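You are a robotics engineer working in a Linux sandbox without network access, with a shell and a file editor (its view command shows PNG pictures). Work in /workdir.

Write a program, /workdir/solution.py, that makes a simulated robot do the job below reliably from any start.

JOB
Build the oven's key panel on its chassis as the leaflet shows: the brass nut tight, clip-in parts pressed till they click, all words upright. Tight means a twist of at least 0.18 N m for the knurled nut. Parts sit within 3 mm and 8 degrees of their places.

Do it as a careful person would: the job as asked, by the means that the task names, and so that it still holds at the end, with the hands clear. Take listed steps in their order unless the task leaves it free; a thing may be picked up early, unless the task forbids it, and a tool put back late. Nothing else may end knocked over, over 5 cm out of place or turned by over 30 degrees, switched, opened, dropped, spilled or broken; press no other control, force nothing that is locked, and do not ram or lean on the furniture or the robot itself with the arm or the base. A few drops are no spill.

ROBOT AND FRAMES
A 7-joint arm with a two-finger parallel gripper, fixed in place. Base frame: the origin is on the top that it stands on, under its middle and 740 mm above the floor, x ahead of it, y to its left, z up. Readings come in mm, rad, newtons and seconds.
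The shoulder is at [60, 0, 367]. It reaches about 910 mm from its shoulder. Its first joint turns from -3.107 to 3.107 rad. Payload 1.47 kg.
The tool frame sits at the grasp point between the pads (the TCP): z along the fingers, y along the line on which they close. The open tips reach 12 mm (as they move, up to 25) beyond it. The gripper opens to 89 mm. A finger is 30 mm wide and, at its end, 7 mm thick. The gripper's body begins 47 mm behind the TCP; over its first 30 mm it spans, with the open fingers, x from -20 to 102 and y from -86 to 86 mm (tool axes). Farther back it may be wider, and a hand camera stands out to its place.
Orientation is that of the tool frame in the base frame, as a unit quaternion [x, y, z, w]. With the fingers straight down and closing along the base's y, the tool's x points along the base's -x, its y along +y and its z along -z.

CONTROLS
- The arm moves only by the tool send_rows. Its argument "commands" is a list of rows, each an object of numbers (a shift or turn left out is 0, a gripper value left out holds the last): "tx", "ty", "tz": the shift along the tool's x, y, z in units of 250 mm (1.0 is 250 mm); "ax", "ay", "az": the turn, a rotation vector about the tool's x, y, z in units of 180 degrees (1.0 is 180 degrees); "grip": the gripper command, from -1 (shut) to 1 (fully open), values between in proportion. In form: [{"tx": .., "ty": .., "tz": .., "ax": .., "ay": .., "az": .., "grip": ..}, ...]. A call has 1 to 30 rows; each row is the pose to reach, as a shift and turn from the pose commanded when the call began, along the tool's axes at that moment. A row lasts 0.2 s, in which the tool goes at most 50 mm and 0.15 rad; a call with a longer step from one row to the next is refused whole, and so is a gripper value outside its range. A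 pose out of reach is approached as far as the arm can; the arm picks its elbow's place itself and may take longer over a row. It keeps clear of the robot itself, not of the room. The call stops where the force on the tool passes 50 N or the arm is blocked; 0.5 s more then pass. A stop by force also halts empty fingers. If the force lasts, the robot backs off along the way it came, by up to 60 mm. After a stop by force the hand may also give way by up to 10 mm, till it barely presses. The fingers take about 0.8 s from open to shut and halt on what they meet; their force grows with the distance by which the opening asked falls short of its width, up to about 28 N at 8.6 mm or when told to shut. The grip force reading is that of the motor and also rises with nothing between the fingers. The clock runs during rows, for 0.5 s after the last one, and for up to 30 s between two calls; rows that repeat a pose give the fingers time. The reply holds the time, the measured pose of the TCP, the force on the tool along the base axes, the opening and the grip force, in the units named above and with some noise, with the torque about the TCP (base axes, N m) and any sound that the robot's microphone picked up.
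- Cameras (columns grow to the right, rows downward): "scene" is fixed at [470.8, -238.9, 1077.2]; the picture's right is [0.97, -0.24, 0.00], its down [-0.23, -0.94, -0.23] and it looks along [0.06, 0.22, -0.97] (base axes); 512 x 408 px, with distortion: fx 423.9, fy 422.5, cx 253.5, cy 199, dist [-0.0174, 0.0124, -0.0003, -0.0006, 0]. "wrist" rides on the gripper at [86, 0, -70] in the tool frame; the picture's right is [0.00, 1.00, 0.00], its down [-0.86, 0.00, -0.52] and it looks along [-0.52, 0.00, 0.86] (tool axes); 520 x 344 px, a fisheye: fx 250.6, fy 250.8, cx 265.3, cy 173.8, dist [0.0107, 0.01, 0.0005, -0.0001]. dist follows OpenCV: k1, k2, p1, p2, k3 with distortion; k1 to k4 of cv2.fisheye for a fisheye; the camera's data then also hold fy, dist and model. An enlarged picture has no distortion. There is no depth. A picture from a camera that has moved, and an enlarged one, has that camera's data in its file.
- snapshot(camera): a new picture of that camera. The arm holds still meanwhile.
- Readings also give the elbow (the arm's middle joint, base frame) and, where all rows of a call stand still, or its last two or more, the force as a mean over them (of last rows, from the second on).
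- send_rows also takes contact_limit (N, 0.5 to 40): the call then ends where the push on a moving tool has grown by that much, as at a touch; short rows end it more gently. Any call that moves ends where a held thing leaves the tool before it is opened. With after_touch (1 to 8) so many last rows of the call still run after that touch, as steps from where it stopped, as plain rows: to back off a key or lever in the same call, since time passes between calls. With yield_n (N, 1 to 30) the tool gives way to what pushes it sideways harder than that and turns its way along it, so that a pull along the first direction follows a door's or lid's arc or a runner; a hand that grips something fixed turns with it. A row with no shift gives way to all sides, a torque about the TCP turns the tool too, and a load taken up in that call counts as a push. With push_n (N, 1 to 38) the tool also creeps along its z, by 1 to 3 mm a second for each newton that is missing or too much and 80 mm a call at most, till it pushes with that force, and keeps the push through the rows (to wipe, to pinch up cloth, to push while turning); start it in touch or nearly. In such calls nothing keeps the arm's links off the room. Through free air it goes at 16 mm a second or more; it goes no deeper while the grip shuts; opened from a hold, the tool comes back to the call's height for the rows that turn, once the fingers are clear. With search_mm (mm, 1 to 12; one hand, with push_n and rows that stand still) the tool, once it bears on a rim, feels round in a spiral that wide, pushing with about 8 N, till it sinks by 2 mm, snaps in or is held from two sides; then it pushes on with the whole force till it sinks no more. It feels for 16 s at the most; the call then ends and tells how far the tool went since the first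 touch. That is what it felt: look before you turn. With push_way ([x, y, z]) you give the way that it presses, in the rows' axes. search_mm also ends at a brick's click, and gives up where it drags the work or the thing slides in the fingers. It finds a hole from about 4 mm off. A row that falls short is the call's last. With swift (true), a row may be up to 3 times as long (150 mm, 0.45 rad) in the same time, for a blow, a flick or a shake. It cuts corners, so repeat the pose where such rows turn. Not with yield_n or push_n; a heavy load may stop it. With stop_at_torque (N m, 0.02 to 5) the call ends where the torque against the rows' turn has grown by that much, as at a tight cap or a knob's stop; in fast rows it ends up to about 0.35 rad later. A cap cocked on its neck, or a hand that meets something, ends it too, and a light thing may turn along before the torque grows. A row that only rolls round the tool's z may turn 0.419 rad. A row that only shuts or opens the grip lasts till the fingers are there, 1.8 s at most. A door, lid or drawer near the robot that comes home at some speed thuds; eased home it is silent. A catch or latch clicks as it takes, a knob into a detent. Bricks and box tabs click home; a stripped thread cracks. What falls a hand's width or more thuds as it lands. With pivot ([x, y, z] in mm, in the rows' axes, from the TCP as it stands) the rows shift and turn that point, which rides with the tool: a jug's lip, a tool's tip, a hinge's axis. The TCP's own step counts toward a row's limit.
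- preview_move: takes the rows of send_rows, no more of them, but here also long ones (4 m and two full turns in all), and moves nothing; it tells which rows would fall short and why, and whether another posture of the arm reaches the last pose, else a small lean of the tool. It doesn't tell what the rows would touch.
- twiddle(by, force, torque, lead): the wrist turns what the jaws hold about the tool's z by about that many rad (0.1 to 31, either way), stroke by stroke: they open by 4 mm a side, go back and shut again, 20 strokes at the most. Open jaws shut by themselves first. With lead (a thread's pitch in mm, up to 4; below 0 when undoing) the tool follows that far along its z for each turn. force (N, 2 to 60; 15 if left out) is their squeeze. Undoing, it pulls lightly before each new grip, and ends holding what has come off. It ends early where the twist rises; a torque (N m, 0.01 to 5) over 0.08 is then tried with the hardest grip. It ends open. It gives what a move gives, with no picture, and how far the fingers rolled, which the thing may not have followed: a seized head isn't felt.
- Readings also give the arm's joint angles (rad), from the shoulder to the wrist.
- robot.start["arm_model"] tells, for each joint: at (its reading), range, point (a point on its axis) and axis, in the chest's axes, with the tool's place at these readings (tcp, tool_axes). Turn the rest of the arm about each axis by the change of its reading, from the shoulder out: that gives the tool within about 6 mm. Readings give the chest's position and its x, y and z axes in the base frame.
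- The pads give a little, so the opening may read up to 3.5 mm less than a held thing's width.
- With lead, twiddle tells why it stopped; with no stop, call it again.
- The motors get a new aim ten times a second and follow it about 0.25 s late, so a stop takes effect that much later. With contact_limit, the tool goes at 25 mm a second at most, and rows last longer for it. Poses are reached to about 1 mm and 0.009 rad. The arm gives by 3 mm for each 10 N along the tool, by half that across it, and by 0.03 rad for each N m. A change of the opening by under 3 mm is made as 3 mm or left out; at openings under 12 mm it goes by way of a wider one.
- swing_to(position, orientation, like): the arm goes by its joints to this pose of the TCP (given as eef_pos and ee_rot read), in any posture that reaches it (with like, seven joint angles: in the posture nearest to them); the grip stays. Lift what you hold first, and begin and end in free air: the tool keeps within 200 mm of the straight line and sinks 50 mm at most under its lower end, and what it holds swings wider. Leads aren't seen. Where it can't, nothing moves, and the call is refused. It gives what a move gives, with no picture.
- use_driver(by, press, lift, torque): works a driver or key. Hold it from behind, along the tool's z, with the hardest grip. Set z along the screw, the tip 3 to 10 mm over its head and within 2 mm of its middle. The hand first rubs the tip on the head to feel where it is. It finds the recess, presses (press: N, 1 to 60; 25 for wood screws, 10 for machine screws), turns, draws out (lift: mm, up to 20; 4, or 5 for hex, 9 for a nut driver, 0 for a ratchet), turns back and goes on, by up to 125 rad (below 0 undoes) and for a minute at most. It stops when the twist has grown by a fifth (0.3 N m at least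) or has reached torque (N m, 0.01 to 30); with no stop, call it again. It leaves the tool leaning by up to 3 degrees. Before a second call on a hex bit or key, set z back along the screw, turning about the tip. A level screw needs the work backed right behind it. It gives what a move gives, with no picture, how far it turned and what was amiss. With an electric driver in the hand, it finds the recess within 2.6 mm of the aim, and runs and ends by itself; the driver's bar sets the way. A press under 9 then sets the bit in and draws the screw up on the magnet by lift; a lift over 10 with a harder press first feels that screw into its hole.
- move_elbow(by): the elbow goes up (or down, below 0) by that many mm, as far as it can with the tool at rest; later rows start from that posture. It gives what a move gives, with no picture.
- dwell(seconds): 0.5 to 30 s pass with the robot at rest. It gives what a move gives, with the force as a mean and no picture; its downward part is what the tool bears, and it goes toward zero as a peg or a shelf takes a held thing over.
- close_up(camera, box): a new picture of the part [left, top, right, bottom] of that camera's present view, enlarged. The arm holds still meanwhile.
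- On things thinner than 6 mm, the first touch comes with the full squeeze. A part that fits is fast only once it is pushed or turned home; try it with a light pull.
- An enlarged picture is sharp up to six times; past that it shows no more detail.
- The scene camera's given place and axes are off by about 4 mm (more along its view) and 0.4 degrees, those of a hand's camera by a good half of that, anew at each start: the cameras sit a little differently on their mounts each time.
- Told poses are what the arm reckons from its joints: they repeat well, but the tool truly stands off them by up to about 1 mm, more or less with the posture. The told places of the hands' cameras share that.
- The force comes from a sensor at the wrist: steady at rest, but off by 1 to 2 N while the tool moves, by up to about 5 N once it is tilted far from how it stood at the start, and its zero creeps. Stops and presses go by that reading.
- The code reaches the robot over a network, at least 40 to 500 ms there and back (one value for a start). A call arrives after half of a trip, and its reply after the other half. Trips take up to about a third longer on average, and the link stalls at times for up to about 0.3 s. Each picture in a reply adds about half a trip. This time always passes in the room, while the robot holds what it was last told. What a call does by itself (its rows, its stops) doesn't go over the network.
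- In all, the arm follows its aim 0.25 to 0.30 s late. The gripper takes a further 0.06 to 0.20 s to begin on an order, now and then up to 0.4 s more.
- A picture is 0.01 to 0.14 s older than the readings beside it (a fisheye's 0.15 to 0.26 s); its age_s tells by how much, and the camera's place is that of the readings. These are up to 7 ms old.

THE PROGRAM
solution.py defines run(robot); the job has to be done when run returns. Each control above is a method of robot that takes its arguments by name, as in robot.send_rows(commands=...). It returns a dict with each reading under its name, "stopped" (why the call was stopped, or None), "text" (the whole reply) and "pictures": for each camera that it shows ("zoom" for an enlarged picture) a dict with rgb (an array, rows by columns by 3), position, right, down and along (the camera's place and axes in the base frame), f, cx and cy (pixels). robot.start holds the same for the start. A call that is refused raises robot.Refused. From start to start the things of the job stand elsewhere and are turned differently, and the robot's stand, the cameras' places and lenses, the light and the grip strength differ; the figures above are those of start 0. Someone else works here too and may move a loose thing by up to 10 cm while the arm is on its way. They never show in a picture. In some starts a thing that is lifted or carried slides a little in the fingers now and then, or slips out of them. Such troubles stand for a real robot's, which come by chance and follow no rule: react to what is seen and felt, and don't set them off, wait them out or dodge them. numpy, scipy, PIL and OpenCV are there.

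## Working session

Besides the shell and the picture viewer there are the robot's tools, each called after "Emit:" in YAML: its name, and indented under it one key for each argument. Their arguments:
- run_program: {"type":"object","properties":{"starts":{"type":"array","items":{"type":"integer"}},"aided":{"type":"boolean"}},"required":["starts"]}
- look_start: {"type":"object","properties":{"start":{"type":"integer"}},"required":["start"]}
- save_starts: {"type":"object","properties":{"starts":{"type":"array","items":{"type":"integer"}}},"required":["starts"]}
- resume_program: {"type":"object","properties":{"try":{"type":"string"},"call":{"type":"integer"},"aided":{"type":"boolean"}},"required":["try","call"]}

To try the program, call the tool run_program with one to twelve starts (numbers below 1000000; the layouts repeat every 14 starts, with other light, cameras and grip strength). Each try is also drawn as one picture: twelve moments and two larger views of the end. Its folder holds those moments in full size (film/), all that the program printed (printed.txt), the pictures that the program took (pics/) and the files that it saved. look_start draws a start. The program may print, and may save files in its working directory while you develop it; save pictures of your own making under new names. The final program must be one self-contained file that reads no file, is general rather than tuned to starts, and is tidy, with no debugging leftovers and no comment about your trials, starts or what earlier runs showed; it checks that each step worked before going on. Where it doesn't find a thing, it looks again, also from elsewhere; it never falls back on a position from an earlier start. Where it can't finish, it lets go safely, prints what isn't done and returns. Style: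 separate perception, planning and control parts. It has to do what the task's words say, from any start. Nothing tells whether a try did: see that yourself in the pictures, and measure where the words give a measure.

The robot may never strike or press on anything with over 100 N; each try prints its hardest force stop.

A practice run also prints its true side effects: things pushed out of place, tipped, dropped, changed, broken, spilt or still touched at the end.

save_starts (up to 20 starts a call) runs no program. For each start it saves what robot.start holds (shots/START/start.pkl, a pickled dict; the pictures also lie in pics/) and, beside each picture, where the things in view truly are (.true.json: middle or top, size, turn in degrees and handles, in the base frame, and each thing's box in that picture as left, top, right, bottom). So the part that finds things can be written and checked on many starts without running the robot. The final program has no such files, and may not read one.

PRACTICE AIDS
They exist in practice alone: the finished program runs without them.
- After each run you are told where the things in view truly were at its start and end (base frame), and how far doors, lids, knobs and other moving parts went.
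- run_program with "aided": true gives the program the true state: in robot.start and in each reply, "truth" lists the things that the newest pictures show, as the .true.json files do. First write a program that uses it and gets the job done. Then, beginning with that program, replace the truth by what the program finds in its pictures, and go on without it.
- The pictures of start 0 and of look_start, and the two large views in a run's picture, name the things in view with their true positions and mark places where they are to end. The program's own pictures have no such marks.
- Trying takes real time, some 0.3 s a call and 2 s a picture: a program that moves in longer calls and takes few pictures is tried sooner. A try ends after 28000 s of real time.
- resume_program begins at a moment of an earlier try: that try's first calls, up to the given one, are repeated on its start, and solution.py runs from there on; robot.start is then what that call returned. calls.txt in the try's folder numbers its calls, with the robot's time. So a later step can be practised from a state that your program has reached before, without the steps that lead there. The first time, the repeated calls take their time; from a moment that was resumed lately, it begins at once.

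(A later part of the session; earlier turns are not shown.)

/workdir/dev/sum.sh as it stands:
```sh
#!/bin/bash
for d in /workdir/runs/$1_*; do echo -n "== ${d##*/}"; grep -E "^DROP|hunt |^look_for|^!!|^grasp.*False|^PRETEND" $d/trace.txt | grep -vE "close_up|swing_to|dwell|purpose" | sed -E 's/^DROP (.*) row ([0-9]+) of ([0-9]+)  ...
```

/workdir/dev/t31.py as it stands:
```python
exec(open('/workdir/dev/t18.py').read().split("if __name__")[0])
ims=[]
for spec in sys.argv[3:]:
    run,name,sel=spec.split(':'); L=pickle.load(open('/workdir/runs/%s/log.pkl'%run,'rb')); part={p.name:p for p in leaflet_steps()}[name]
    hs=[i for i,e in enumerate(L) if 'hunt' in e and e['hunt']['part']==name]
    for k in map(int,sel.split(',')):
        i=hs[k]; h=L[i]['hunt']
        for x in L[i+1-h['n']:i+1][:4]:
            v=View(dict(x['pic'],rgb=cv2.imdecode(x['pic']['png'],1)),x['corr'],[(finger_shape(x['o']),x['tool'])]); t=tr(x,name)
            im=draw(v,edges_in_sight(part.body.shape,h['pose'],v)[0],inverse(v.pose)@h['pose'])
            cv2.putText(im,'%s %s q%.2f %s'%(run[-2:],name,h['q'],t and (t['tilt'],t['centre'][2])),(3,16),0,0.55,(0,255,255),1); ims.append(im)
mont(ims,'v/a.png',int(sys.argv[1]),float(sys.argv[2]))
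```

Emit:
run_program:
  starts: [43,45,46,47,49,50,53,55]
  aided: true

```text
start 43: the program ran to its end; ended at 1610 s after 1180 calls; force stops 0; side effects: none; picture: runs/022_start43/film.png
truly, at the start (base frame, mm): scale ring middle [690.0, 50.0, 4.0], turned -49.0 degrees; coil spring middle [358.0, 26.0, 7.0], turned 109.0 degrees; display board middle [350.0, 145.0, 8.0], turned -58.0 degrees; display cover middle [148.0, 371.0, 10.0], turned 85.0 degrees; switch board middle [185.0, 196.0, 6.0], turned -120.0 degrees; key frame middle [261.0, 29.0, 9.0], turned -175.0 degrees; thaw key cap middle [630.0, 275.0, 8.0], turned 90.0 degrees; power key cap middle [412.0, -74.0, 8.0], turned -112.0 degrees; timer key cap middle [599.0, 107.0, 8.0], turned -108.0 degrees; minus key cap middle [688.0, -18.0, 8.0], turned 156.0 degrees; plate key cap middle [539.0, 98.0, 8.0], turned -33.0 degrees; plus key cap middle [740.0, 288.0, 8.0], turned -169.0 degrees; round beeper middle [248.0, 175.0, 7.0], turned -82.0 degrees; knurled nut middle [788.0, 257.0, 5.0], turned 88.0 degrees; timer knob middle [783.0, 73.0, 11.0], turned 60.0 degrees; stop key cap middle [627.0, 60.0, 9.0], turned 124.0 degrees
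truly, at the end (base frame, mm): scale ring middle [450.0, 73.0, 28.0], turned -50.0 degrees; coil spring middle [463.0, -1.0, 31.0], turned 44.0 degrees; coil spring middle [438.0, -1.0, 31.0], turned 124.0 degrees; display board middle [350.0, 145.0, 8.0], turned -58.0 degrees; display cover middle [148.0, 371.0, 10.0], turned 85.0 degrees; switch board middle [185.0, 196.0, 6.0], turned -120.0 degrees; key frame middle [257.0, 120.0, 9.0], turned -160.0 degrees; thaw key cap middle [630.0, 275.0, 8.0], turned 90.0 degrees; power key cap middle [412.0, -74.0, 8.0], turned -112.0 degrees; timer key cap middle [599.0, 107.0, 8.0], turned -108.0 degrees; minus key cap middle [688.0, -18.0, 8.0], turned 156.0 degrees; plate key cap middle [539.0, 98.0, 8.0], turned -33.0 degrees; plus key cap middle [740.0, 288.0, 8.0], turned -169.0 degrees; knurled nut middle [310.0, 220.0, 13.0], turned -16.0 degrees; timer knob middle [450.0, 73.0, 43.0], turned -42.0 degrees; stop key cap middle [627.0, 60.0, 9.0], turned 124.0 degrees
scale ring: dropped on purpose
right spring: dropped on purpose
knurled nut: it did not come tight
knurled nut: it does not take the thread this way up
knurled nut: the arm found no way there
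knurled nut: the arm found no way there
knurled nut: the arm found no way there
knurled nut: the arm found no way there
knurled nut: the arm found no way there
knurled nut: the arm found no way there
knurled nut: the arm found no way there
IMPASSE the knurled nut could not be fitted
OPEN key: it is not where it was seen
OPEN key: the jaws did not get it
OPEN key: the jaws did not get it
OPEN key: the jaws did not get it
OPEN key: the jaws did not get it
OPEN key: the jaws did not get it
OPEN key: the jaws did not get it
OPEN key: the jaws did not get it
OPEN key: the jaws did not get it
OPEN key: the jaws did not get it
OPEN key: the jaws did not get it
IMPASSE the OPEN key could not be fitted
timer knob: dropped on purpose

start 45: the program ran to its end; ended at 1320 s after 704 calls; force stops 0; side effects: none; picture: runs/022_start45/film.png
truly, at the start (base frame, mm): scale ring middle [636.0, 56.0, 4.0], turned -14.0 degrees; coil spring middle [330.0, 130.0, 7.0], turned -94.0 degrees; coil spring middle [528.0, 102.0, 7.0], turned -89.0 degrees; display board middle [167.0, -26.0, 8.0], turned -180.0 degrees; display cover middle [157.0, 258.0, 10.0], turned -77.0 degrees; switch board middle [162.0, 120.0, 6.0], turned -134.0 degrees; key frame middle [277.0, 253.0, 9.0], turned -63.0 degrees; thaw key cap middle [352.0, 198.0, 8.0], turned 34.0 degrees; power key cap middle [735.0, 52.0, 8.0], turned 42.0 degrees; timer key cap middle [605.0, 211.0, 8.0], turned -92.0 degrees; minus key cap middle [681.0, 183.0, 8.0], turned 17.0 degrees; plate key cap middle [438.0, 308.0, 8.0], turned -106.0 degrees; plus key cap middle [747.0, 160.0, 8.0], turned 15.0 degrees; round beeper middle [234.0, -45.0, 7.0], turned -156.0 degrees; knurled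 nut middle [754.0, 274.0, 5.0], turned -170.0 degrees; timer knob middle [574.0, -55.0, 11.0], turned -117.0 degrees
truly, at the end (base frame, mm): scale ring middle [450.0, 73.0, 28.0], turned 135.0 degrees; coil spring middle [391.0, 48.0, 19.0], turned -47.0 degrees; display board middle [167.0, -26.0, 8.0], turned -180.0 degrees; display cover middle [157.0, 258.0, 10.0], turned -77.0 degrees; switch board middle [162.0, 120.0, 6.0], turned -134.0 degrees; key frame middle [277.0, 253.0, 9.0], turned -63.0 degrees; thaw key cap middle [352.0, 198.0, 8.0], turned 34.0 degrees; power key cap middle [735.0, 52.0, 8.0], turned 42.0 degrees; timer key cap middle [605.0, 211.0, 8.0], turned -92.0 degrees; minus key cap middle [681.0, 183.0, 8.0], turned 17.0 degrees; plate key cap middle [438.0, 308.0, 8.0], turned -106.0 degrees; plus key cap middle [747.0, 160.0, 8.0], turned 15.0 degrees; round beeper middle [234.0, -45.0, 7.0], turned -156.0 degrees; timer knob middle [450.0, 73.0, 43.0], turned 153.0 degrees; stop key cap middle [790.0, -17.0, 9.0], turned -142.0 degrees; start key cap middle [458.0, -73.0, 9.0], turned -78.0 degrees
scale ring: dropped on purpose
left spring: dropped on purpose
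left spring: it is not where it was seen
right spring: it is not where it was seen
right spring: dropped on purpose
right spring: no way to take it was found
right spring: no way to take it was found
right spring: no way to take it was found
right spring: no way to take it was found
right spring: no way to take it was found
right spring: no way to take it was found
right spring: no way to take it was found
right spring: no way to take it was found
right spring: no way to take it was found
right spring: no way to take it was found
IMPASSE the right spring could not be fitted
knurled nut: the arm found no way there
knurled nut: it does not take the thread this way up
OPEN key: dropped on purpose
timer knob: dropped on purpose

start 46: the program ran to its end; ended at 747 s after 352 calls; force stops 0; side effects: none; picture: runs/022_start46/film.png
truly, at the start (base frame, mm): scale ring middle [305.0, -63.0, 4.0], turned -76.0 degrees; coil spring middle [408.0, 120.0, 7.0], turned 35.0 degrees; coil spring middle [277.0, -158.0, 7.0], turned -96.0 degrees; display board middle [323.0, 122.0, 8.0], turned -83.0 degrees; display cover middle [375.0, 16.0, 10.0], turned 179.0 degrees; switch board middle [177.0, 184.0, 6.0], turned -130.0 degrees; key frame middle [220.0, 39.0, 9.0], turned 97.0 degrees; thaw key cap middle [771.0, 2.0, 8.0], turned 77.0 degrees; power key cap middle [772.0, 57.0, 8.0], turned -110.0 degrees; timer key cap middle [847.0, 3.0, 8.0], turned -72.0 degrees; minus key cap middle [741.0, 163.0, 8.0], turned -131.0 degrees; plate key cap middle [800.0, -138.0, 8.0], turned -73.0 degrees; plus key cap middle [673.0, -152.0, 8.0], turned -141.0 degrees; round beeper middle [599.0, -62.0, 7.0], turned -109.0 degrees; knurled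 nut middle [583.0, 196.0, 5.0], turned -146.0 degrees; timer knob middle [680.0, -38.0, 11.0], turned 68.0 degrees
truly, at the end (base frame, mm): scale ring middle [500.0, -27.0, 28.0], turned -98.0 degrees; display board middle [323.0, 122.0, 8.0], turned -83.0 degrees; display cover middle [375.0, 16.0, 10.0], turned 179.0 degrees; switch board middle [177.0, 184.0, 6.0], turned -130.0 degrees; key frame middle [220.0, 39.0, 9.0], turned 97.0 degrees; thaw key cap middle [771.0, 2.0, 8.0], turned 77.0 degrees; power key cap middle [772.0, 57.0, 8.0], turned -110.0 degrees; timer key cap middle [847.0, 3.0, 8.0], turned -72.0 degrees; minus key cap middle [741.0, 163.0, 8.0], turned -131.0 degrees; plate key cap middle [800.0, -138.0, 8.0], turned -73.0 degrees; plus key cap middle [673.0, -152.0, 8.0], turned -141.0 degrees; round beeper middle [604.0, -64.0, 7.0], turned -110.0 degrees; timer knob middle [500.0, -27.0, 43.0], turned 122.0 degrees; stop key cap middle [629.0, -150.0, 9.0], turned 104.0 degrees; start key cap middle [644.0, 117.0, 9.0], turned -60.0 degrees; open button middle [500.0, -101.0, 33.0], turned 0.0 degrees
scale ring: dropped on purpose
left spring: dropped on purpose
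right spring: dropped on purpose
knurled nut: dropped on purpose
OPEN key: it is not where it was seen
OPEN key: dropped on purpose
timer knob: dropped on purpose

start 47: the program ran to its end; ended at 910 s after 397 calls; force stops 0; side effects: none; picture: runs/022_start47/film.png
truly, at the start (base frame, mm): scale ring middle [748.0, -48.0, 4.0], turned 136.0 degrees; coil spring middle [157.0, -139.0, 7.0], turned -148.0 degrees; coil spring middle [541.0, -79.0, 7.0], turned 174.0 degrees; display board middle [180.0, 237.0, 8.0], turned -34.0 degrees; display cover middle [282.0, 19.0, 10.0], turned -174.0 degrees; switch board middle [252.0, 99.0, 6.0], turned -160.0 degrees; key frame middle [277.0, -87.0, 9.0], turned -127.0 degrees; thaw key cap middle [743.0, 16.0, 8.0], turned 121.0 degrees; power key cap middle [357.0, -132.0, 8.0], turned -145.0 degrees; timer key cap middle [588.0, -6.0, 8.0], turned 32.0 degrees; minus key cap middle [584.0, -49.0, 8.0], turned 164.0 degrees; plate key cap middle [333.0, 91.0, 8.0], turned -60.0 degrees; plus key cap middle [653.0, 42.0, 8.0], turned 95.0 degrees; round beeper middle [447.0, -183.0, 7.0], turned -2.0 degrees; knurled nut middle [596.0, 96.0, 5.0], turned 144.0 degrees; timer knob middle [841.0, -149.0, 11.0], turned 105.0 degrees
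truly, at the end (base frame, mm): scale ring middle [450.0, -27.0, 28.0], turned 101.0 degrees; display board middle [180.0, 237.0, 8.0], turned -34.0 degrees; display cover middle [282.0, 19.0, 10.0], turned -174.0 degrees; switch board middle [252.0, 99.0, 6.0], turned -160.0 degrees; key frame middle [277.0, -87.0, 9.0], turned -127.0 degrees; thaw key cap middle [743.0, 16.0, 8.0], turned 121.0 degrees; power key cap middle [357.0, -132.0, 8.0], turned -145.0 degrees; timer key cap middle [588.0, -6.0, 8.0], turned 32.0 degrees; minus key cap middle [584.0, -49.0, 8.0], turned 164.0 degrees; plate key cap middle [333.0, 91.0, 8.0], turned -60.0 degrees; plus key cap middle [653.0, 42.0, 8.0], turned 95.0 degrees; round beeper middle [447.0, -183.0, 7.0], turned -2.0 degrees; timer knob middle [450.0, -27.0, 43.0], turned -70.0 degrees; stop key cap middle [654.0, -78.0, 9.0], turned -141.0 degrees; start key cap middle [455.0, -142.0, 9.0], turned -158.0 degrees; open button middle [450.0, -101.0, 33.0], turned 0.0 degrees
scale ring: dropped on purpose
left spring: dropped on purpose
right spring: dropped on purpose
knurled nut: dropped on purpose
OPEN key: dropped on purpose
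timer knob: dropped on purpose

start 49: the program ran to its end; ended at 1144 s after 597 calls; force stops 0; side effects: none; picture: runs/022_start49/film.png
truly, at the start (base frame, mm): scale ring middle [664.0, -10.0, 4.0], turned -110.0 degrees; coil spring middle [403.0, 161.0, 7.0], turned 172.0 degrees; coil spring middle [516.0, 227.0, 7.0], turned 101.0 degrees; display board middle [322.0, 6.0, 8.0], turned -40.0 degrees; display cover middle [264.0, 214.0, 10.0], turned 46.0 degrees; switch board middle [295.0, 111.0, 6.0], turned -80.0 degrees; key frame middle [174.0, -46.0, 9.0], turned 6.0 degrees; thaw key cap middle [765.0, 65.0, 8.0], turned -92.0 degrees; power key cap middle [589.0, -87.0, 8.0], turned 67.0 degrees; timer key cap middle [597.0, 123.0, 8.0], turned -32.0 degrees; minus key cap middle [755.0, 24.0, 8.0], turned -147.0 degrees; plate key cap middle [625.0, 49.0, 8.0], turned -18.0 degrees; plus key cap middle [400.0, 83.0, 8.0], turned 24.0 degrees; round beeper middle [275.0, -65.0, 7.0], turned 101.0 degrees; knurled nut middle [745.0, 154.0, 5.0], turned -169.0 degrees; timer knob middle [682.0, 152.0, 11.0], turned 179.0 degrees
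truly, at the end (base frame, mm): scale ring middle [500.0, 23.0, 28.0], turned 97.0 degrees; display board middle [322.0, 6.0, 8.0], turned -40.0 degrees; display cover middle [264.0, 214.0, 10.0], turned 46.0 degrees; switch board middle [295.0, 111.0, 6.0], turned -80.0 degrees; key frame middle [174.0, -46.0, 9.0], turned 6.0 degrees; thaw key cap middle [765.0, 65.0, 8.0], turned -92.0 degrees; power key cap middle [589.0, -87.0, 8.0], turned 67.0 degrees; timer key cap middle [597.0, 123.0, 8.0], turned -32.0 degrees; minus key cap middle [755.0, 24.0, 8.0], turned -147.0 degrees; plate key cap middle [685.0, 13.0, 8.0], turned 6.0 degrees; plus key cap middle [400.0, 83.0, 8.0], turned 24.0 degrees; round beeper middle [275.0, -65.0, 7.0], turned 101.0 degrees; knurled nut middle [500.0, 23.0, 36.0], turned 37.0 degrees; timer knob middle [1145.0, 369.0, 19.0], turned -148.0 degrees; stop key cap middle [739.0, 271.0, 9.0], turned -111.0 degrees; start key cap middle [795.0, -118.0, 9.0], turned 145.0 degrees
scale ring: dropped on purpose
left spring: dropped on purpose
right spring: dropped on purpose
right spring: no way to take it was found
knurled nut: dropped on purpose
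OPEN key: dropped on purpose
timer knob: dropped on purpose
IMPASSE the timer knob was not found

start 50: the program ran to its end; ended at 741 s after 355 calls; force stops 0; side effects: none; picture: runs/022_start50/film.png
truly, at the start (base frame, mm): scale ring middle [861.0, 30.0, 4.0], turned 84.0 degrees; coil spring middle [598.0, 247.0, 7.0], turned -44.0 degrees; coil spring middle [242.0, 66.0, 7.0], turned -180.0 degrees; display board middle [410.0, 32.0, 8.0], turned -113.0 degrees; display cover middle [222.0, 147.0, 10.0], turned -6.0 degrees; switch board middle [379.0, -65.0, 6.0], turned -127.0 degrees; key frame middle [217.0, 268.0, 9.0], turned -148.0 degrees; thaw key cap middle [502.0, 245.0, 8.0], turned 13.0 degrees; power key cap middle [748.0, 100.0, 8.0], turned 105.0 degrees; timer key cap middle [642.0, 278.0, 8.0], turned -24.0 degrees; minus key cap middle [822.0, 127.0, 8.0], turned -17.0 degrees; plate key cap middle [676.0, -60.0, 8.0], turned 85.0 degrees; plus key cap middle [775.0, 25.0, 8.0], turned -155.0 degrees; round beeper middle [353.0, -133.0, 7.0], turned 16.0 degrees; knurled nut middle [711.0, 42.0, 5.0], turned 32.0 degrees; timer knob middle [660.0, 117.0, 11.0], turned 70.0 degrees
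truly, at the end (base frame, mm): scale ring middle [550.0, 23.0, 28.0], turned 85.0 degrees; coil spring middle [445.0, -28.0, 5.0], turned -140.0 degrees; display board middle [410.0, 32.0, 8.0], turned -113.0 degrees; display cover middle [222.0, 147.0, 10.0], turned -6.0 degrees; switch board middle [379.0, -65.0, 6.0], turned -127.0 degrees; key frame middle [217.0, 268.0, 9.0], turned -148.0 degrees; thaw key cap middle [502.0, 245.0, 8.0], turned 13.0 degrees; power key cap middle [748.0, 100.0, 8.0], turned 105.0 degrees; timer key cap middle [642.0, 278.0, 8.0], turned -24.0 degrees; minus key cap middle [822.0, 127.0, 8.0], turned -17.0 degrees; plate key cap middle [676.0, -60.0, 8.0], turned 85.0 degrees; plus key cap middle [775.0, 25.0, 8.0], turned -155.0 degrees; round beeper middle [353.0, -133.0, 7.0], turned 16.0 degrees; timer knob middle [550.0, 23.0, 43.0], turned 73.0 degrees; stop key cap middle [772.0, -41.0, 9.0], turned 39.0 degrees; start key cap middle [463.0, -81.0, 9.0], turned -85.0 degrees
scale ring: dropped on purpose
left spring: dropped on purpose
left spring: no way to take it was found
left spring: no way to take it was found
left spring: it is not where it was seen
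left spring: it is not where it was seen
left spring: it is not where it was seen
left spring: it is not where it was seen
left spring: the jaws did not get it
left spring: no way to take it was found
left spring: the jaws did not get it
IMPASSE the left spring could not be fitted
right spring: dropped on purpose
knurled nut: dropped on purpose
timer knob: dropped on purpose

start 53: the program ran to its end; ended at 924 s after 467 calls; force stops 0; side effects: none; picture: runs/022_start53/film.png
truly, at the start (base frame, mm): scale ring middle [853.0, -190.0, 4.0], turned 0.0 degrees; coil spring middle [224.0, -150.0, 7.0], turned -128.0 degrees; coil spring middle [189.0, -288.0, 7.0], turned 120.0 degrees; display board middle [91.0, -253.0, 8.0], turned -109.0 degrees; display cover middle [272.0, -92.0, 10.0], turned -171.0 degrees; switch board middle [418.0, -373.0, 6.0], turned 82.0 degrees; key frame middle [267.0, -211.0, 9.0], turned -175.0 degrees; thaw key cap middle [784.0, -299.0, 8.0], turned -22.0 degrees; power key cap middle [700.0, -266.0, 8.0], turned -84.0 degrees; timer key cap middle [469.0, -24.0, 8.0], turned -151.0 degrees; minus key cap middle [664.0, -53.0, 8.0], turned 83.0 degrees; plate key cap middle [529.0, -132.0, 8.0], turned 89.0 degrees; plus key cap middle [703.0, -159.0, 8.0], turned -92.0 degrees; round beeper middle [672.0, -329.0, 7.0], turned 57.0 degrees; knurled nut middle [791.0, -248.0, 5.0], turned -97.0 degrees; timer knob middle [584.0, -163.0, 11.0], turned -135.0 degrees
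truly, at the end (base frame, mm): scale ring middle [450.0, -227.0, 28.0], turned -11.0 degrees; display board middle [91.0, -253.0, 8.0], turned -109.0 degrees; display cover middle [272.0, -92.0, 10.0], turned -171.0 degrees; switch board middle [418.0, -373.0, 6.0], turned 82.0 degrees; key frame middle [267.0, -211.0, 9.0], turned -175.0 degrees; thaw key cap middle [784.0, -299.0, 8.0], turned -22.0 degrees; power key cap middle [700.0, -266.0, 8.0], turned -84.0 degrees; timer key cap middle [469.0, -24.0, 8.0], turned -151.0 degrees; minus key cap middle [664.0, -53.0, 8.0], turned 83.0 degrees; plate key cap middle [529.0, -132.0, 8.0], turned 89.0 degrees; plus key cap middle [703.0, -159.0, 8.0], turned -92.0 degrees; round beeper middle [672.0, -329.0, 7.0], turned 57.0 degrees; timer knob middle [450.0, -227.0, 43.0], turned -140.0 degrees; stop key cap middle [578.0, -102.0, 9.0], turned 18.0 degrees; start key cap middle [650.0, -256.0, 9.0], turned -123.0 degrees; open button middle [450.0, -301.0, 33.0], turned 0.0 degrees
scale ring: dropped on purpose
left spring: dropped on purpose
right spring: dropped on purpose
knurled nut: it does not take the thread this way up
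OPEN key: dropped on purpose
timer knob: dropped on purpose

start 55: the program ran to its end; ended at 926 s after 438 calls; force stops 0; side effects: none; picture: runs/022_start55/film.png
truly, at the start (base frame, mm): scale ring middle [701.0, -116.0, 4.0], turned 91.0 degrees; coil spring middle [181.0, 13.0, 7.0], turned -69.0 degrees; coil spring middle [432.0, 59.0, 7.0], turned 102.0 degrees; display board middle [392.0, 186.0, 8.0], turned 48.0 degrees; display cover middle [250.0, 232.0, 10.0], turned 34.0 degrees; switch board middle [516.0, -122.0, 6.0], turned -152.0 degrees; key frame middle [325.0, 95.0, 9.0], turned -10.0 degrees; thaw key cap middle [657.0, 133.0, 8.0], turned -175.0 degrees; power key cap middle [742.0, 180.0, 8.0], turned 87.0 degrees; timer key cap middle [726.0, 9.0, 8.0], turned -152.0 degrees; minus key cap middle [878.0, 32.0, 8.0], turned -31.0 degrees; plate key cap middle [811.0, 33.0, 8.0], turned -106.0 degrees; plus key cap middle [738.0, -31.0, 8.0], turned -15.0 degrees; round beeper middle [647.0, 50.0, 7.0], turned 60.0 degrees; knurled nut middle [843.0, 179.0, 5.0], turned -66.0 degrees; timer knob middle [660.0, -23.0, 11.0], turned -78.0 degrees
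truly, at the end (base frame, mm): scale ring middle [550.0, 23.0, 28.0], turned 118.0 degrees; display board middle [392.0, 186.0, 8.0], turned 48.0 degrees; display cover middle [250.0, 232.0, 10.0], turned 34.0 degrees; switch board middle [516.0, -122.0, 6.0], turned -152.0 degrees; key frame middle [325.0, 95.0, 9.0], turned -10.0 degrees; thaw key cap middle [657.0, 133.0, 8.0], turned -175.0 degrees; power key cap middle [742.0, 180.0, 8.0], turned 87.0 degrees; timer key cap middle [738.0, -2.0, 8.0], turned 173.0 degrees; minus key cap middle [878.0, 32.0, 8.0], turned -31.0 degrees; plate key cap middle [811.0, 33.0, 8.0], turned -106.0 degrees; plus key cap middle [738.0, -31.0, 8.0], turned -15.0 degrees; round beeper middle [647.0, 50.0, 7.0], turned 60.0 degrees; timer knob middle [550.0, 23.0, 43.0], turned 149.0 degrees; stop key cap middle [819.0, 129.0, 9.0], turned -178.0 degrees; start key cap middle [779.0, 53.0, 9.0], turned 8.0 degrees; open button middle [550.0, -51.0, 33.0], turned 0.0 degrees
scale ring: dropped on purpose
left spring: dropped on purpose
right spring: dropped on purpose
knurled nut: dropped on purpose
OPEN key: dropped on purpose
timer knob: dropped on purpose
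```

```bash
cd /workdir; dev/sum.sh 022 420
```

```text
== 022_start43
scale ring 17/23 F: h0.71 L(1.) G
right spring 9/10 F: h0.89 L(1.)PRETEND G h0.61 L(-0.) G h0.78 L(1.) [knurled nut: it did not come tight] h0.65 L(1.) G h0.76 L(1.) [knurled nut: it does not take the thread this way up] G h0.68 L(-0.) G [knurled nut: the arm found no way there] [knurled nut: the arm found no way there] [knurled nut: the arm found no way there] [knurled nut: the arm found no way there] [knurled nut: the arm found no way there] [knurl
timer knob 18/27 T: h0.76 L(1.)

== 022_start45
scale ring 9/14 F: h0.53 L(0.) G h0.70 L(1.) G
left spring 4/10 F: h0.75 L(1.) [left spring: it is not where it was seen] L(1.) G [right spring: it is not where it was seen] L(1.)
right spring 7/12 F: h0.86 L(1.) [right spring: no way to take it was found] h0.85 L(1.) [right spring: no way to take it was found] h0.86 L(1.) [right spring: no way to take it was found] h0.83 L(1.) [right spring: no way to take it was found] h0.82 L(1.) [right spring: no way to take it was found] h0.84 L(1.) [right spring: no way to take it was found] h0.84 L(1.) [right spring: no way to take it was found] h0.82 L
OPEN key 19/20 F: h1.01 L(1.)
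timer knob 20/23 F: h0.32 h0.24 h0.51 L(-1.) G h0.60 L(-0.) G h0.72 L(1.)

== 022_start46
scale ring 12/23 F: h0.74 L(1.) G
left spring 17/29 F: h0.83 L(1.)
right spring 9/14 F: h0.84 L(0.) G h0.87 L(1.)
knurled nut 9/16 F: h0.77 L(1.) [OPEN key: it is not where it was seen] L(1.)
OPEN key 18/29 F: h1.10 L(1.)
timer knob 8/11 T: h0.77 h0.72 L(1.)

== 022_start47
scale ring 15/26 F: h0.71 L(1.)
left spring 7/8 F: h0.89 L(1.) G
right spring 6/15 F: h0.78 L(1.)
knurled nut 8/15 F: h0.74 L(1.) G
OPEN key 23/30 F: h1.00 L(-0.) G h1.06 L(1.) G
timer knob 15/17 F: h0.63 L(0.83) G h0.74 L(1.)

== 022_start49
scale ring 10/14 F: h0.76 h0.78 L(1.)
left spring 13/23 F: h0.79 L(1.)
right spring 12/16 F: h0.87 L(1.) [right spring: no way to take it was found] h0.88 L(1.) G h0.85 L(1.)
knurled nut 14/17 F: h0.73 L(1.) G h0.79 L(1.) G
OPEN key 12/17 F: h1.06 L(1.) G
timer knob 7/12 T: h0.34 h0.29 h0.13 h0.12 h0.29 h0.29 h0.34 h0.28 h0.33 h0.29 h0.12 h0.30 h0.31 h0.30 h0.32 h0.32 h0.27 [IMPASSE the timer knob was not found]

== 022_start50 G
scale ring 13/14 F: h0.61 L(1.) G
left spring 11/15 F: h0.73 L(0.) [left spring: no way to take it was found] h0.74 L(-0.) [left spring: no way to take it was found] h0.68 L(1.) [left spring: it is not where it was seen] L(1.) [left spring: it is not where it was seen] L(1.) [left spring: it is not where it was seen] L(1.) [left spring: it is not where it was seen] L(1.) G [left spring: the jaws did not get it] h0.74 L(-0.) [left spring: no way to ta
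right spring 29/30 F: h0.91 L(1.)
knurled nut 20/28 F: h0.79 L(1.)
timer knob 9/10 F: h0.60 L(1.)

== 022_start53 G
scale ring 16/34 F: h0.79 L(1.) G
left spring 13/24 F: h0.85 L(1.)
right spring 12/19 F: h0.87 L(1.)PRETEND G h0.71 L(-0.) G h0.78 L(1.) [knurled nut: it does not take the thread this way up] G h0.70 L(-0.) G h0.78 L(1.)
OPEN key 8/17 F: h1.05 L(1.)
timer knob 5/10 F: h0.61 h0.60 L(-1.) G h0.60 L(0.) G h0.77 L(1.)

== 022_start55
scale ring 5/13 F: h0.74 L(0.96) G h0.75 L(1.)
left spring 9/14 F: h0.80 L(1.) G
right spring 7/14 F: h0.79 L(1.) G
knurled nut 13/19 F: h0.76 L(1.) G
OPEN key 6/13 F: h1.05 L(1.)
timer knob 3/9 F: h0.29 h0.11 h0.57 L(-0.85) G h0.64 L(-0.) G h0.75 L(1.)
```

```bash
cd /workdir; T=runs/022_start43/trace.txt; n=$(grep -n "did not come tight" $T | cut -d: -f1); sed -n "$((n-34)),$((n-11))p" $T | cut -c1-170; echo; n=$(grep -n "found no way" $T | head -1| cut -d: -f1); sed -n "$((n-85)),$((n-62))p" $T | cut -c1-300; echo ...;  sed -n "$((n-5)),$((n+4))p" $T | cut -c1-260; n=$(grep -n "IMPASSE the knurled" $T | cut -d: -f1);  sed -n "$((n-4)),$((n+4))p" $T | cut -c1-200; n=$(grep -n "OPEN key: the jaws" $T | head -1| cut -d: -f1);  sed -n "$((n-6)),$((n))p" $T | cut -c1-300
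```

```text
218 swing_to  travel/swing t=350.3 p=[720.2, 219.2, 101.2] F=[-0.1, 0.0, -0.1] T=[0.02, 0.01, 0.01] o=35.2 g=0 
219 send_rows experiment/take t=351.7 p=[720.7, 218.4, 53.6] F=[0.2, 0.1, 0.3] T=[-0.01, 0.03, 0.0] o=35.2 g=0 
220 close_up #60 take/sight knurled nut
  sight knurled nut  q 0.53 True [ 0.28 -0.12] -0.0 at [720.76 218.69   0.  ]
grasp knurled nut direct True cost -4.0 open 35.5 [ 0.32  1.1   0.    1.   -0.    1.05 -2.3 ]
221 send_rows take/close_on t=353.9 p=[721.2, 218.5, 27.3] F=[0.2, -0.2, 0.0] T=[0.03, 0.04, 0.01] o=35.2 g=0 
222 send_rows take/close_on t=355.1 p=[721.1, 218.5, 27.3] F=[0.3, -0.3, 0.1] T=[0.03, 0.05, 0.0] o=26.0 g=28 
223 close_up #61 take/close_on knurled nut
224 send_rows take/close_on t=356.2 p=[720.9, 218.2, 41.3] F=[0.1, -0.1, -0.3] T=[0.03, 0.01, 0.0] o=26.0 g=28 
  carry (33, '308 mm', 'top 60') [ 0.3   1.23  0.03  0.94 -0.04  0.98 -2.29]
225 send_rows _dropping/carry t=362.9 p=[510.0, 104.8, 67.1] F=[0.0, -0.3, -0.6] T=[0.04, 0.02, 0.02] o=26.0 g=28 
226 send_rows _dropping/carry t=364.9 p=[449.5, 73.5, 84.2] F=[0.2, -0.1, -0.3] T=[0.01, 0.03, 0.01] o=26.0 g=27 
227 close_up #62 experiment/line_up knurled nut
  base 0.53 0.15 [0.14 0.04 0.  ]
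228 send_rows insert/enter t=366.1 p=[449.4, 73.4, 78.9] F=[0.2, -0.1, -0.5] T=[0.02, 0.03, 0.01] o=26.0 g=28 
229 send_rows enter/feel t=368.4 p=[449.2, 73.4, 67.4] F=[0.0, -0.5, -0.6] T=[0.02, 0.05, 0.0] o=26.0 g=28 STOP 
  >> touch [-0.16  0.04  8.53] [-0.2 -0.4 -0.1] []
230 send_rows enter/press t=369.8 p=[448.4, 73.3, 64.3] F=[1.6, 0.6, 0.1] T=[0.06, -0.02, 0.0] o=26.0 g=28 
  >> press 7 [-0.91 -0.01  5.43] [1.4 0.7 0.6] []
231 send_rows screw/press t=370.8 p=[448.3, 73.3, 64.3] F=[2.1, 0.8, 0.1] T=[0.09, -0.03, 0.0] o=26.0 g=28 
  >> press 2 [-1.01 -0.01  5.43] [1.9 0.9 0.6] []
232 twiddle   insert/screw t=433.6 p=[449.1, 72.9, 63.1] F=[0.2, -0.1, 0.2] T=[0.02, 0.02, 0.0] o=38.8 g=0 ['fingers rolled: 19.007', 'strokes: 7']
233 send_rows insert/screw t=434.6 p=[448.7, 73.5, 61.1] F=[0.6, -0.2, -0.2] T=[0.03, 0.08, 0.0] o=38.8 g=0 
234 twiddle   insert/screw t=495.8 p=[448.9, 73.1, 61.8] F=[0.5, -0.5, 0.0] T=[0.09, 0.07, 0.0] o=38.8 g=0 ['fingers rolled: 15.708', 'strokes: 6']

!! knurled nut: it did not come tight
245 send_rows experiment/withdraw t=745.4 p=[449.4, 73.3, 179.6] F=[0.6, 0.1, 0.2] T=[0.0, 0.11, -0.01] o=38.8 g=0 
246 send_rows experiment/look_for t=746.9 p=[449.7, 73.2, 179.8] F=[0.7, -0.1, 0.3] T=[0.02, 0.12, -0.01] o=88.8 g=0 
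247 swing_to  travel/swing t=749.5 p=[449.5, 36.6, 127.5] F=[0.5, -0.3, 0.4] T=[0.06, 0.11, 0.01] o=88.8 g=0 
248 dwell     go/rest t=750.6 p=[449.7, 36.3, 127.9] F=[0.7, -0.2, 0.3] T=[0.03, 0.11, 0.01] o=88.8 g=0 
249 close_up #63 look_for/hunt knurled nut
250 swing_to  travel/swing t=752.9 p=[486.9, 73.3, 128.0] F=[0.6, -0.5, 0.0] T=[0.08, 0.1, -0.01] o=88.8 g=0 
251 dwell     go/rest t=754.0 p=[486.8, 73.5, 127.9] F=[0.7, -0.3, 0.0] T=[0.05, 0.11, 0.0] o=88.8 g=0 
252 close_up #64 look_for/hunt knurled nut
253 swing_to  travel/swing t=756.3 p=[450.0, 110.3, 127.9] F=[1.2, 0.0, 0.2] T=[0.01, 0.19, -0.02] o=88.8 g=0 
254 dwell     go/rest t=757.3 p=[450.0, 110.5, 127.8] F=[1.4, -0.1, 0.0] T=[0.02, 0.21, -0.02] o=88.8 g=0 
255 close_up #65 look_for/hunt knurled nut
256 swing_to  travel/swing t=760.2 p=[412.6, 73.4, 128.2] F=[0.8, 0.1, 0.4] T=[-0.01, 0.15, 0.0] o=88.8 g=0 
257 dwell     go/rest t=761.3 p=[412.7, 73.5, 128.2] F=[1.0, 0.0, 0.5] T=[0.0, 0.17, 0.0] o=88.8 g=0 
258 close_up #66 look_for/hunt knurled nut
  hunt knurled nut 4 at [449.75  73.38  18.  ] q 0.65 True centre [449.8   73.41  37.1 ] up [0.01 0.   1.  ]
look_for knurled nut [449.79  73.38  32.6 ] up [0.01 0.   1.  ] True
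259 send_rows experiment/take t=777.8 p=[412.7, 73.5, 128.1] F=[0.8, 0.3, 0.6] T=[-0.04, 0.15, -0.01] o=33.5 g=0 
260 swing_to  travel/swing t=778.9 p=[450.2, 73.9, 135.2] F=[0.5, -0.1, 0.3] T=[0.01, 0.09, 0.0] o=33.5 g=0 
261 send_rows experiment/take t=780.3 p=[450.0, 74.1, 87.8] F=[0.5, 0.0, 0.6] T=[0.01, 0.09, -0.01] o=33.5 g=0 
grasp knurled nut direct False cost 5.4 open 33.5 [ 0.19  0.14  0.    2.51 -0.02  0.49 -2.79]
262 send_rows take/close_on t=782.3 p=[449.9, 73.5, 60.6] F=[0.6, 0.0, 0.3] T=[0.0, 0.1, 0.0] o=33.5 g=0 
263 send_rows take/close_on t=783.5 p=[449.8, 73.5, 60.5] F=[0.7, 0.1, 0.3] T=[-0.01, 0.13, -0.01] o=26.0 g=29 
264 send_rows take/close_on t=784.5 p=[450.1, 73.4, 75.6] F=[0.8, -0.2, -0.1] T=[0.03, 0.12, 0.0] o=26.0 g=28 
...
306 send_rows take/close_on t=876.0 p=[321.0, -42.4, 43.1] F=[2.3, 1.6, 0.6] T=[-0.09, 0.29, -0.37] o=25.5 g=28 
  carry None [ 0.68  0.53 -0.16  2.86 -2.    0.96 -2.84]
307 send_rows carry/withdraw t=879.8 p=[321.0, -41.8, 118.3] F=[2.0, 1.9, 1.0] T=[-0.08, 0.29, -0.36] o=25.5 g=28 
  carry None [ 1.98  0.45 -1.41  3.02 -1.82  0.52 -3.06]
308 send_rows carry/withdraw t=883.0 p=[320.5, -42.5, 193.1] F=[2.2, 1.5, 0.7] T=[-0.07, 0.28, -0.35] o=25.5 g=28 
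309 REFUSED travel/swing swing_to was refused: it found no way there; nothing moved
310 swing_to  travel/swing t=888.5 p=[558.5, -52.5, 141.5] F=[2.8, 1.8, 0.1] T=[-0.1, 0.21, -0.46] o=25.2 g=28 
311 swing_to  travel/swing t=891.8 p=[514.7, -119.1, 322.7] F=[0.3, -0.4, -0.8] T=[0.08, 0.08, -0.01] o=25.2 g=28 
312 swing_to  travel/swing t=893.6 p=[355.7, -76.8, 102.8] F=[0.4, -0.4, -1.1] T=[0.09, 0.09, 0.0] o=25.2 g=28 
313 send_rows _dropping/carry t=895.2 p=[343.7, -64.9, 60.8] F=[0.6, -0.4, -0.8] T=[0.08, 0.1, 0.0] o=25.2 g=28 
891 send_rows travel/swing t=1074.0 p=[301.6, 195.5, 81.2] F=[-0.4, 0.8, 0.7] T=[-0.19, 0.05, -0.09] o=25.2 g=28 ["out of reach, approached as far as the arm can: row 1 (row 1: the arm would meet the 
892 send_rows give_up/feel t=1075.2 p=[301.8, 195.5, 80.2] F=[-0.5, 0.8, 0.7] T=[-0.19, 0.03, -0.1] o=25.2 g=27 ["out of reach, approached as far as the arm can: row 3 (row 3: the arm would meet the r
  >> touch [-145.    131.51   25.1 ] [-0.1  0.   0. ] []
893 send_rows experiment/give_up t=1076.2 p=[301.8, 195.5, 80.3] F=[-0.2, 0.7, 1.2] T=[-0.2, 0.06, -0.07] o=29.2 g=0 
!! IMPASSE the knurled nut could not be fitted
894 send_rows experiment/withdraw t=1077.0 p=[301.8, 195.5, 80.2] F=[-0.3, 0.7, 1.1] T=[-0.2, 0.05, -0.08] o=29.2 g=0 ["out of reach, approached as far as the arm can: row 1 (row 1: the arm would meet
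== state 3 OPEN key call 894
895 swing_to  travel/swing t=1078.3 p=[301.5, 196.0, 139.9] F=[-0.4, 1.1, 1.1] T=[-0.22, 0.05, -0.1] o=29.2 g=0 
896 swing_to  travel/swing t=1081.1 p=[249.3, 96.1, 103.0] F=[0.6, -0.1, -0.3] T=[0.04, 0.09, -0.01] o=29.2 g=0 
906 send_rows experiment/take t=1095.6 p=[225.5, 155.3, 62.8] F=[1.1, -0.1, -0.2] T=[0.04, 0.16, -0.03] o=36.5 g=0 
907 close_up #80 take/sight OPEN key
  sight OPEN key  q 0.73 True [-0.1  -2.71] 0.3 at [219.68 150.04  -0.01]
grasp OPEN key direct False cost 8.5 open 36 [ 0.7  -0.1   0.    2.91  0.12  0.54  0.2 ]
908 send_rows take/close_on t=1097.7 p=[222.2, 150.9, 44.6] F=[1.0, -0.3, 1.4] T=[0.03, 0.15, -0.03] o=36.5 g=0 STOP 
909 send_rows take/close_on t=1098.5 p=[222.2, 150.8, 44.8] F=[1.2, 0.0, -0.1] T=[0.0, 0.2, -0.03] o=36.5 g=0 
!! OPEN key: the jaws did not get it
```

```bash
cd /workdir; python3 dev/t31.py 4 0.7 "022_start45:right spring:0" "022_start50:left spring:0,2" "022_start49:right spring:0"; grep -E "^look_for left|sight left|^!!" runs/022_start50/trace.txt | cut -c1-150
```

```text
!! scale ring: dropped on purpose
 77 close_up #22 take/sight left spring
  sight left spring  q 0.61 True [-1.79  0.95] -0.0 at [240.48  65.23  -0.  ]
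 87 close_up #23 take/sight left spring
  sight left spring  q 0.59 True [ 1.1  -1.24] -0.0 at [295.7   91.06   0.  ]
!! left spring: dropped on purpose
look_for left spring [473.93 -37.82   5.5 ] up [1. 0. 0.] True
!! left spring: no way to take it was found
look_for left spring [472.48 -52.26   5.5 ] up [ 1. -0. -0.] True
!! left spring: no way to take it was found
look_for left spring [474.24 -43.87   0.  ] up [0. 0. 1.] True
137 close_up #37 take/sight left spring
  sight left spring  q 0.09 True [-0.51  7.78] -0.0 at [473.73 -36.09   0.  ]
!! left spring: it is not where it was seen
look_for left spring [474.74 -37.44  -0.  ] up [-0. -0.  1.] True
146 close_up #39 take/sight left spring
  sight left spring  q -0.09 True [-2.06 -6.61] -0.0 at [472.69 -44.05  -0.  ]
!! left spring: it is not where it was seen
look_for left spring [474.41 -41.93  -0.01] up [ 0. -0.  1.] True
155 close_up #41 take/sight left spring
  sight left spring  q -0.12 True [-1.49 -2.24] 0.0 at [472.91 -44.18  -0.01]
!! left spring: it is not where it was seen
look_for left spring [474.43 -47.95  -0.  ] up [-0. -0.  1.] True
164 close_up #43 take/sight left spring
  sight left spring  q 0.06 True [2.3  2.07] -0.0 at [476.73 -45.87  -0.  ]
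!! left spring: it is not where it was seen
look_for left spring [474.34 -47.99   0.  ] up [-0. -0.  1.] True
173 close_up #45 take/sight left spring
  sight left spring  q 0.32 True [0.71 3.3 ] 0.0 at [475.05 -44.7    0.  ]
!! left spring: the jaws did not get it
look_for left spring [471.91 -51.33   5.5 ] up [ 1. -0. -0.] True
!! left spring: no way to take it was found
look_for left spring [472.87 -44.64   0.  ] up [-0. -0.  1.] True
206 close_up #54 take/sight left spring
  sight left spring  q 0.50 True [-3.36  1.96] 0.0 at [469.51 -42.68   0.  ]
!! left spring: the jaws did not get it
look_for left spring [474.25 -42.28   5.5 ] up [ 1. -0.  0.] True
!! IMPASSE the left spring could not be fitted
!! right spring: dropped on purpose
!! knurled nut: dropped on purpose
!! timer knob: dropped on purpose
```

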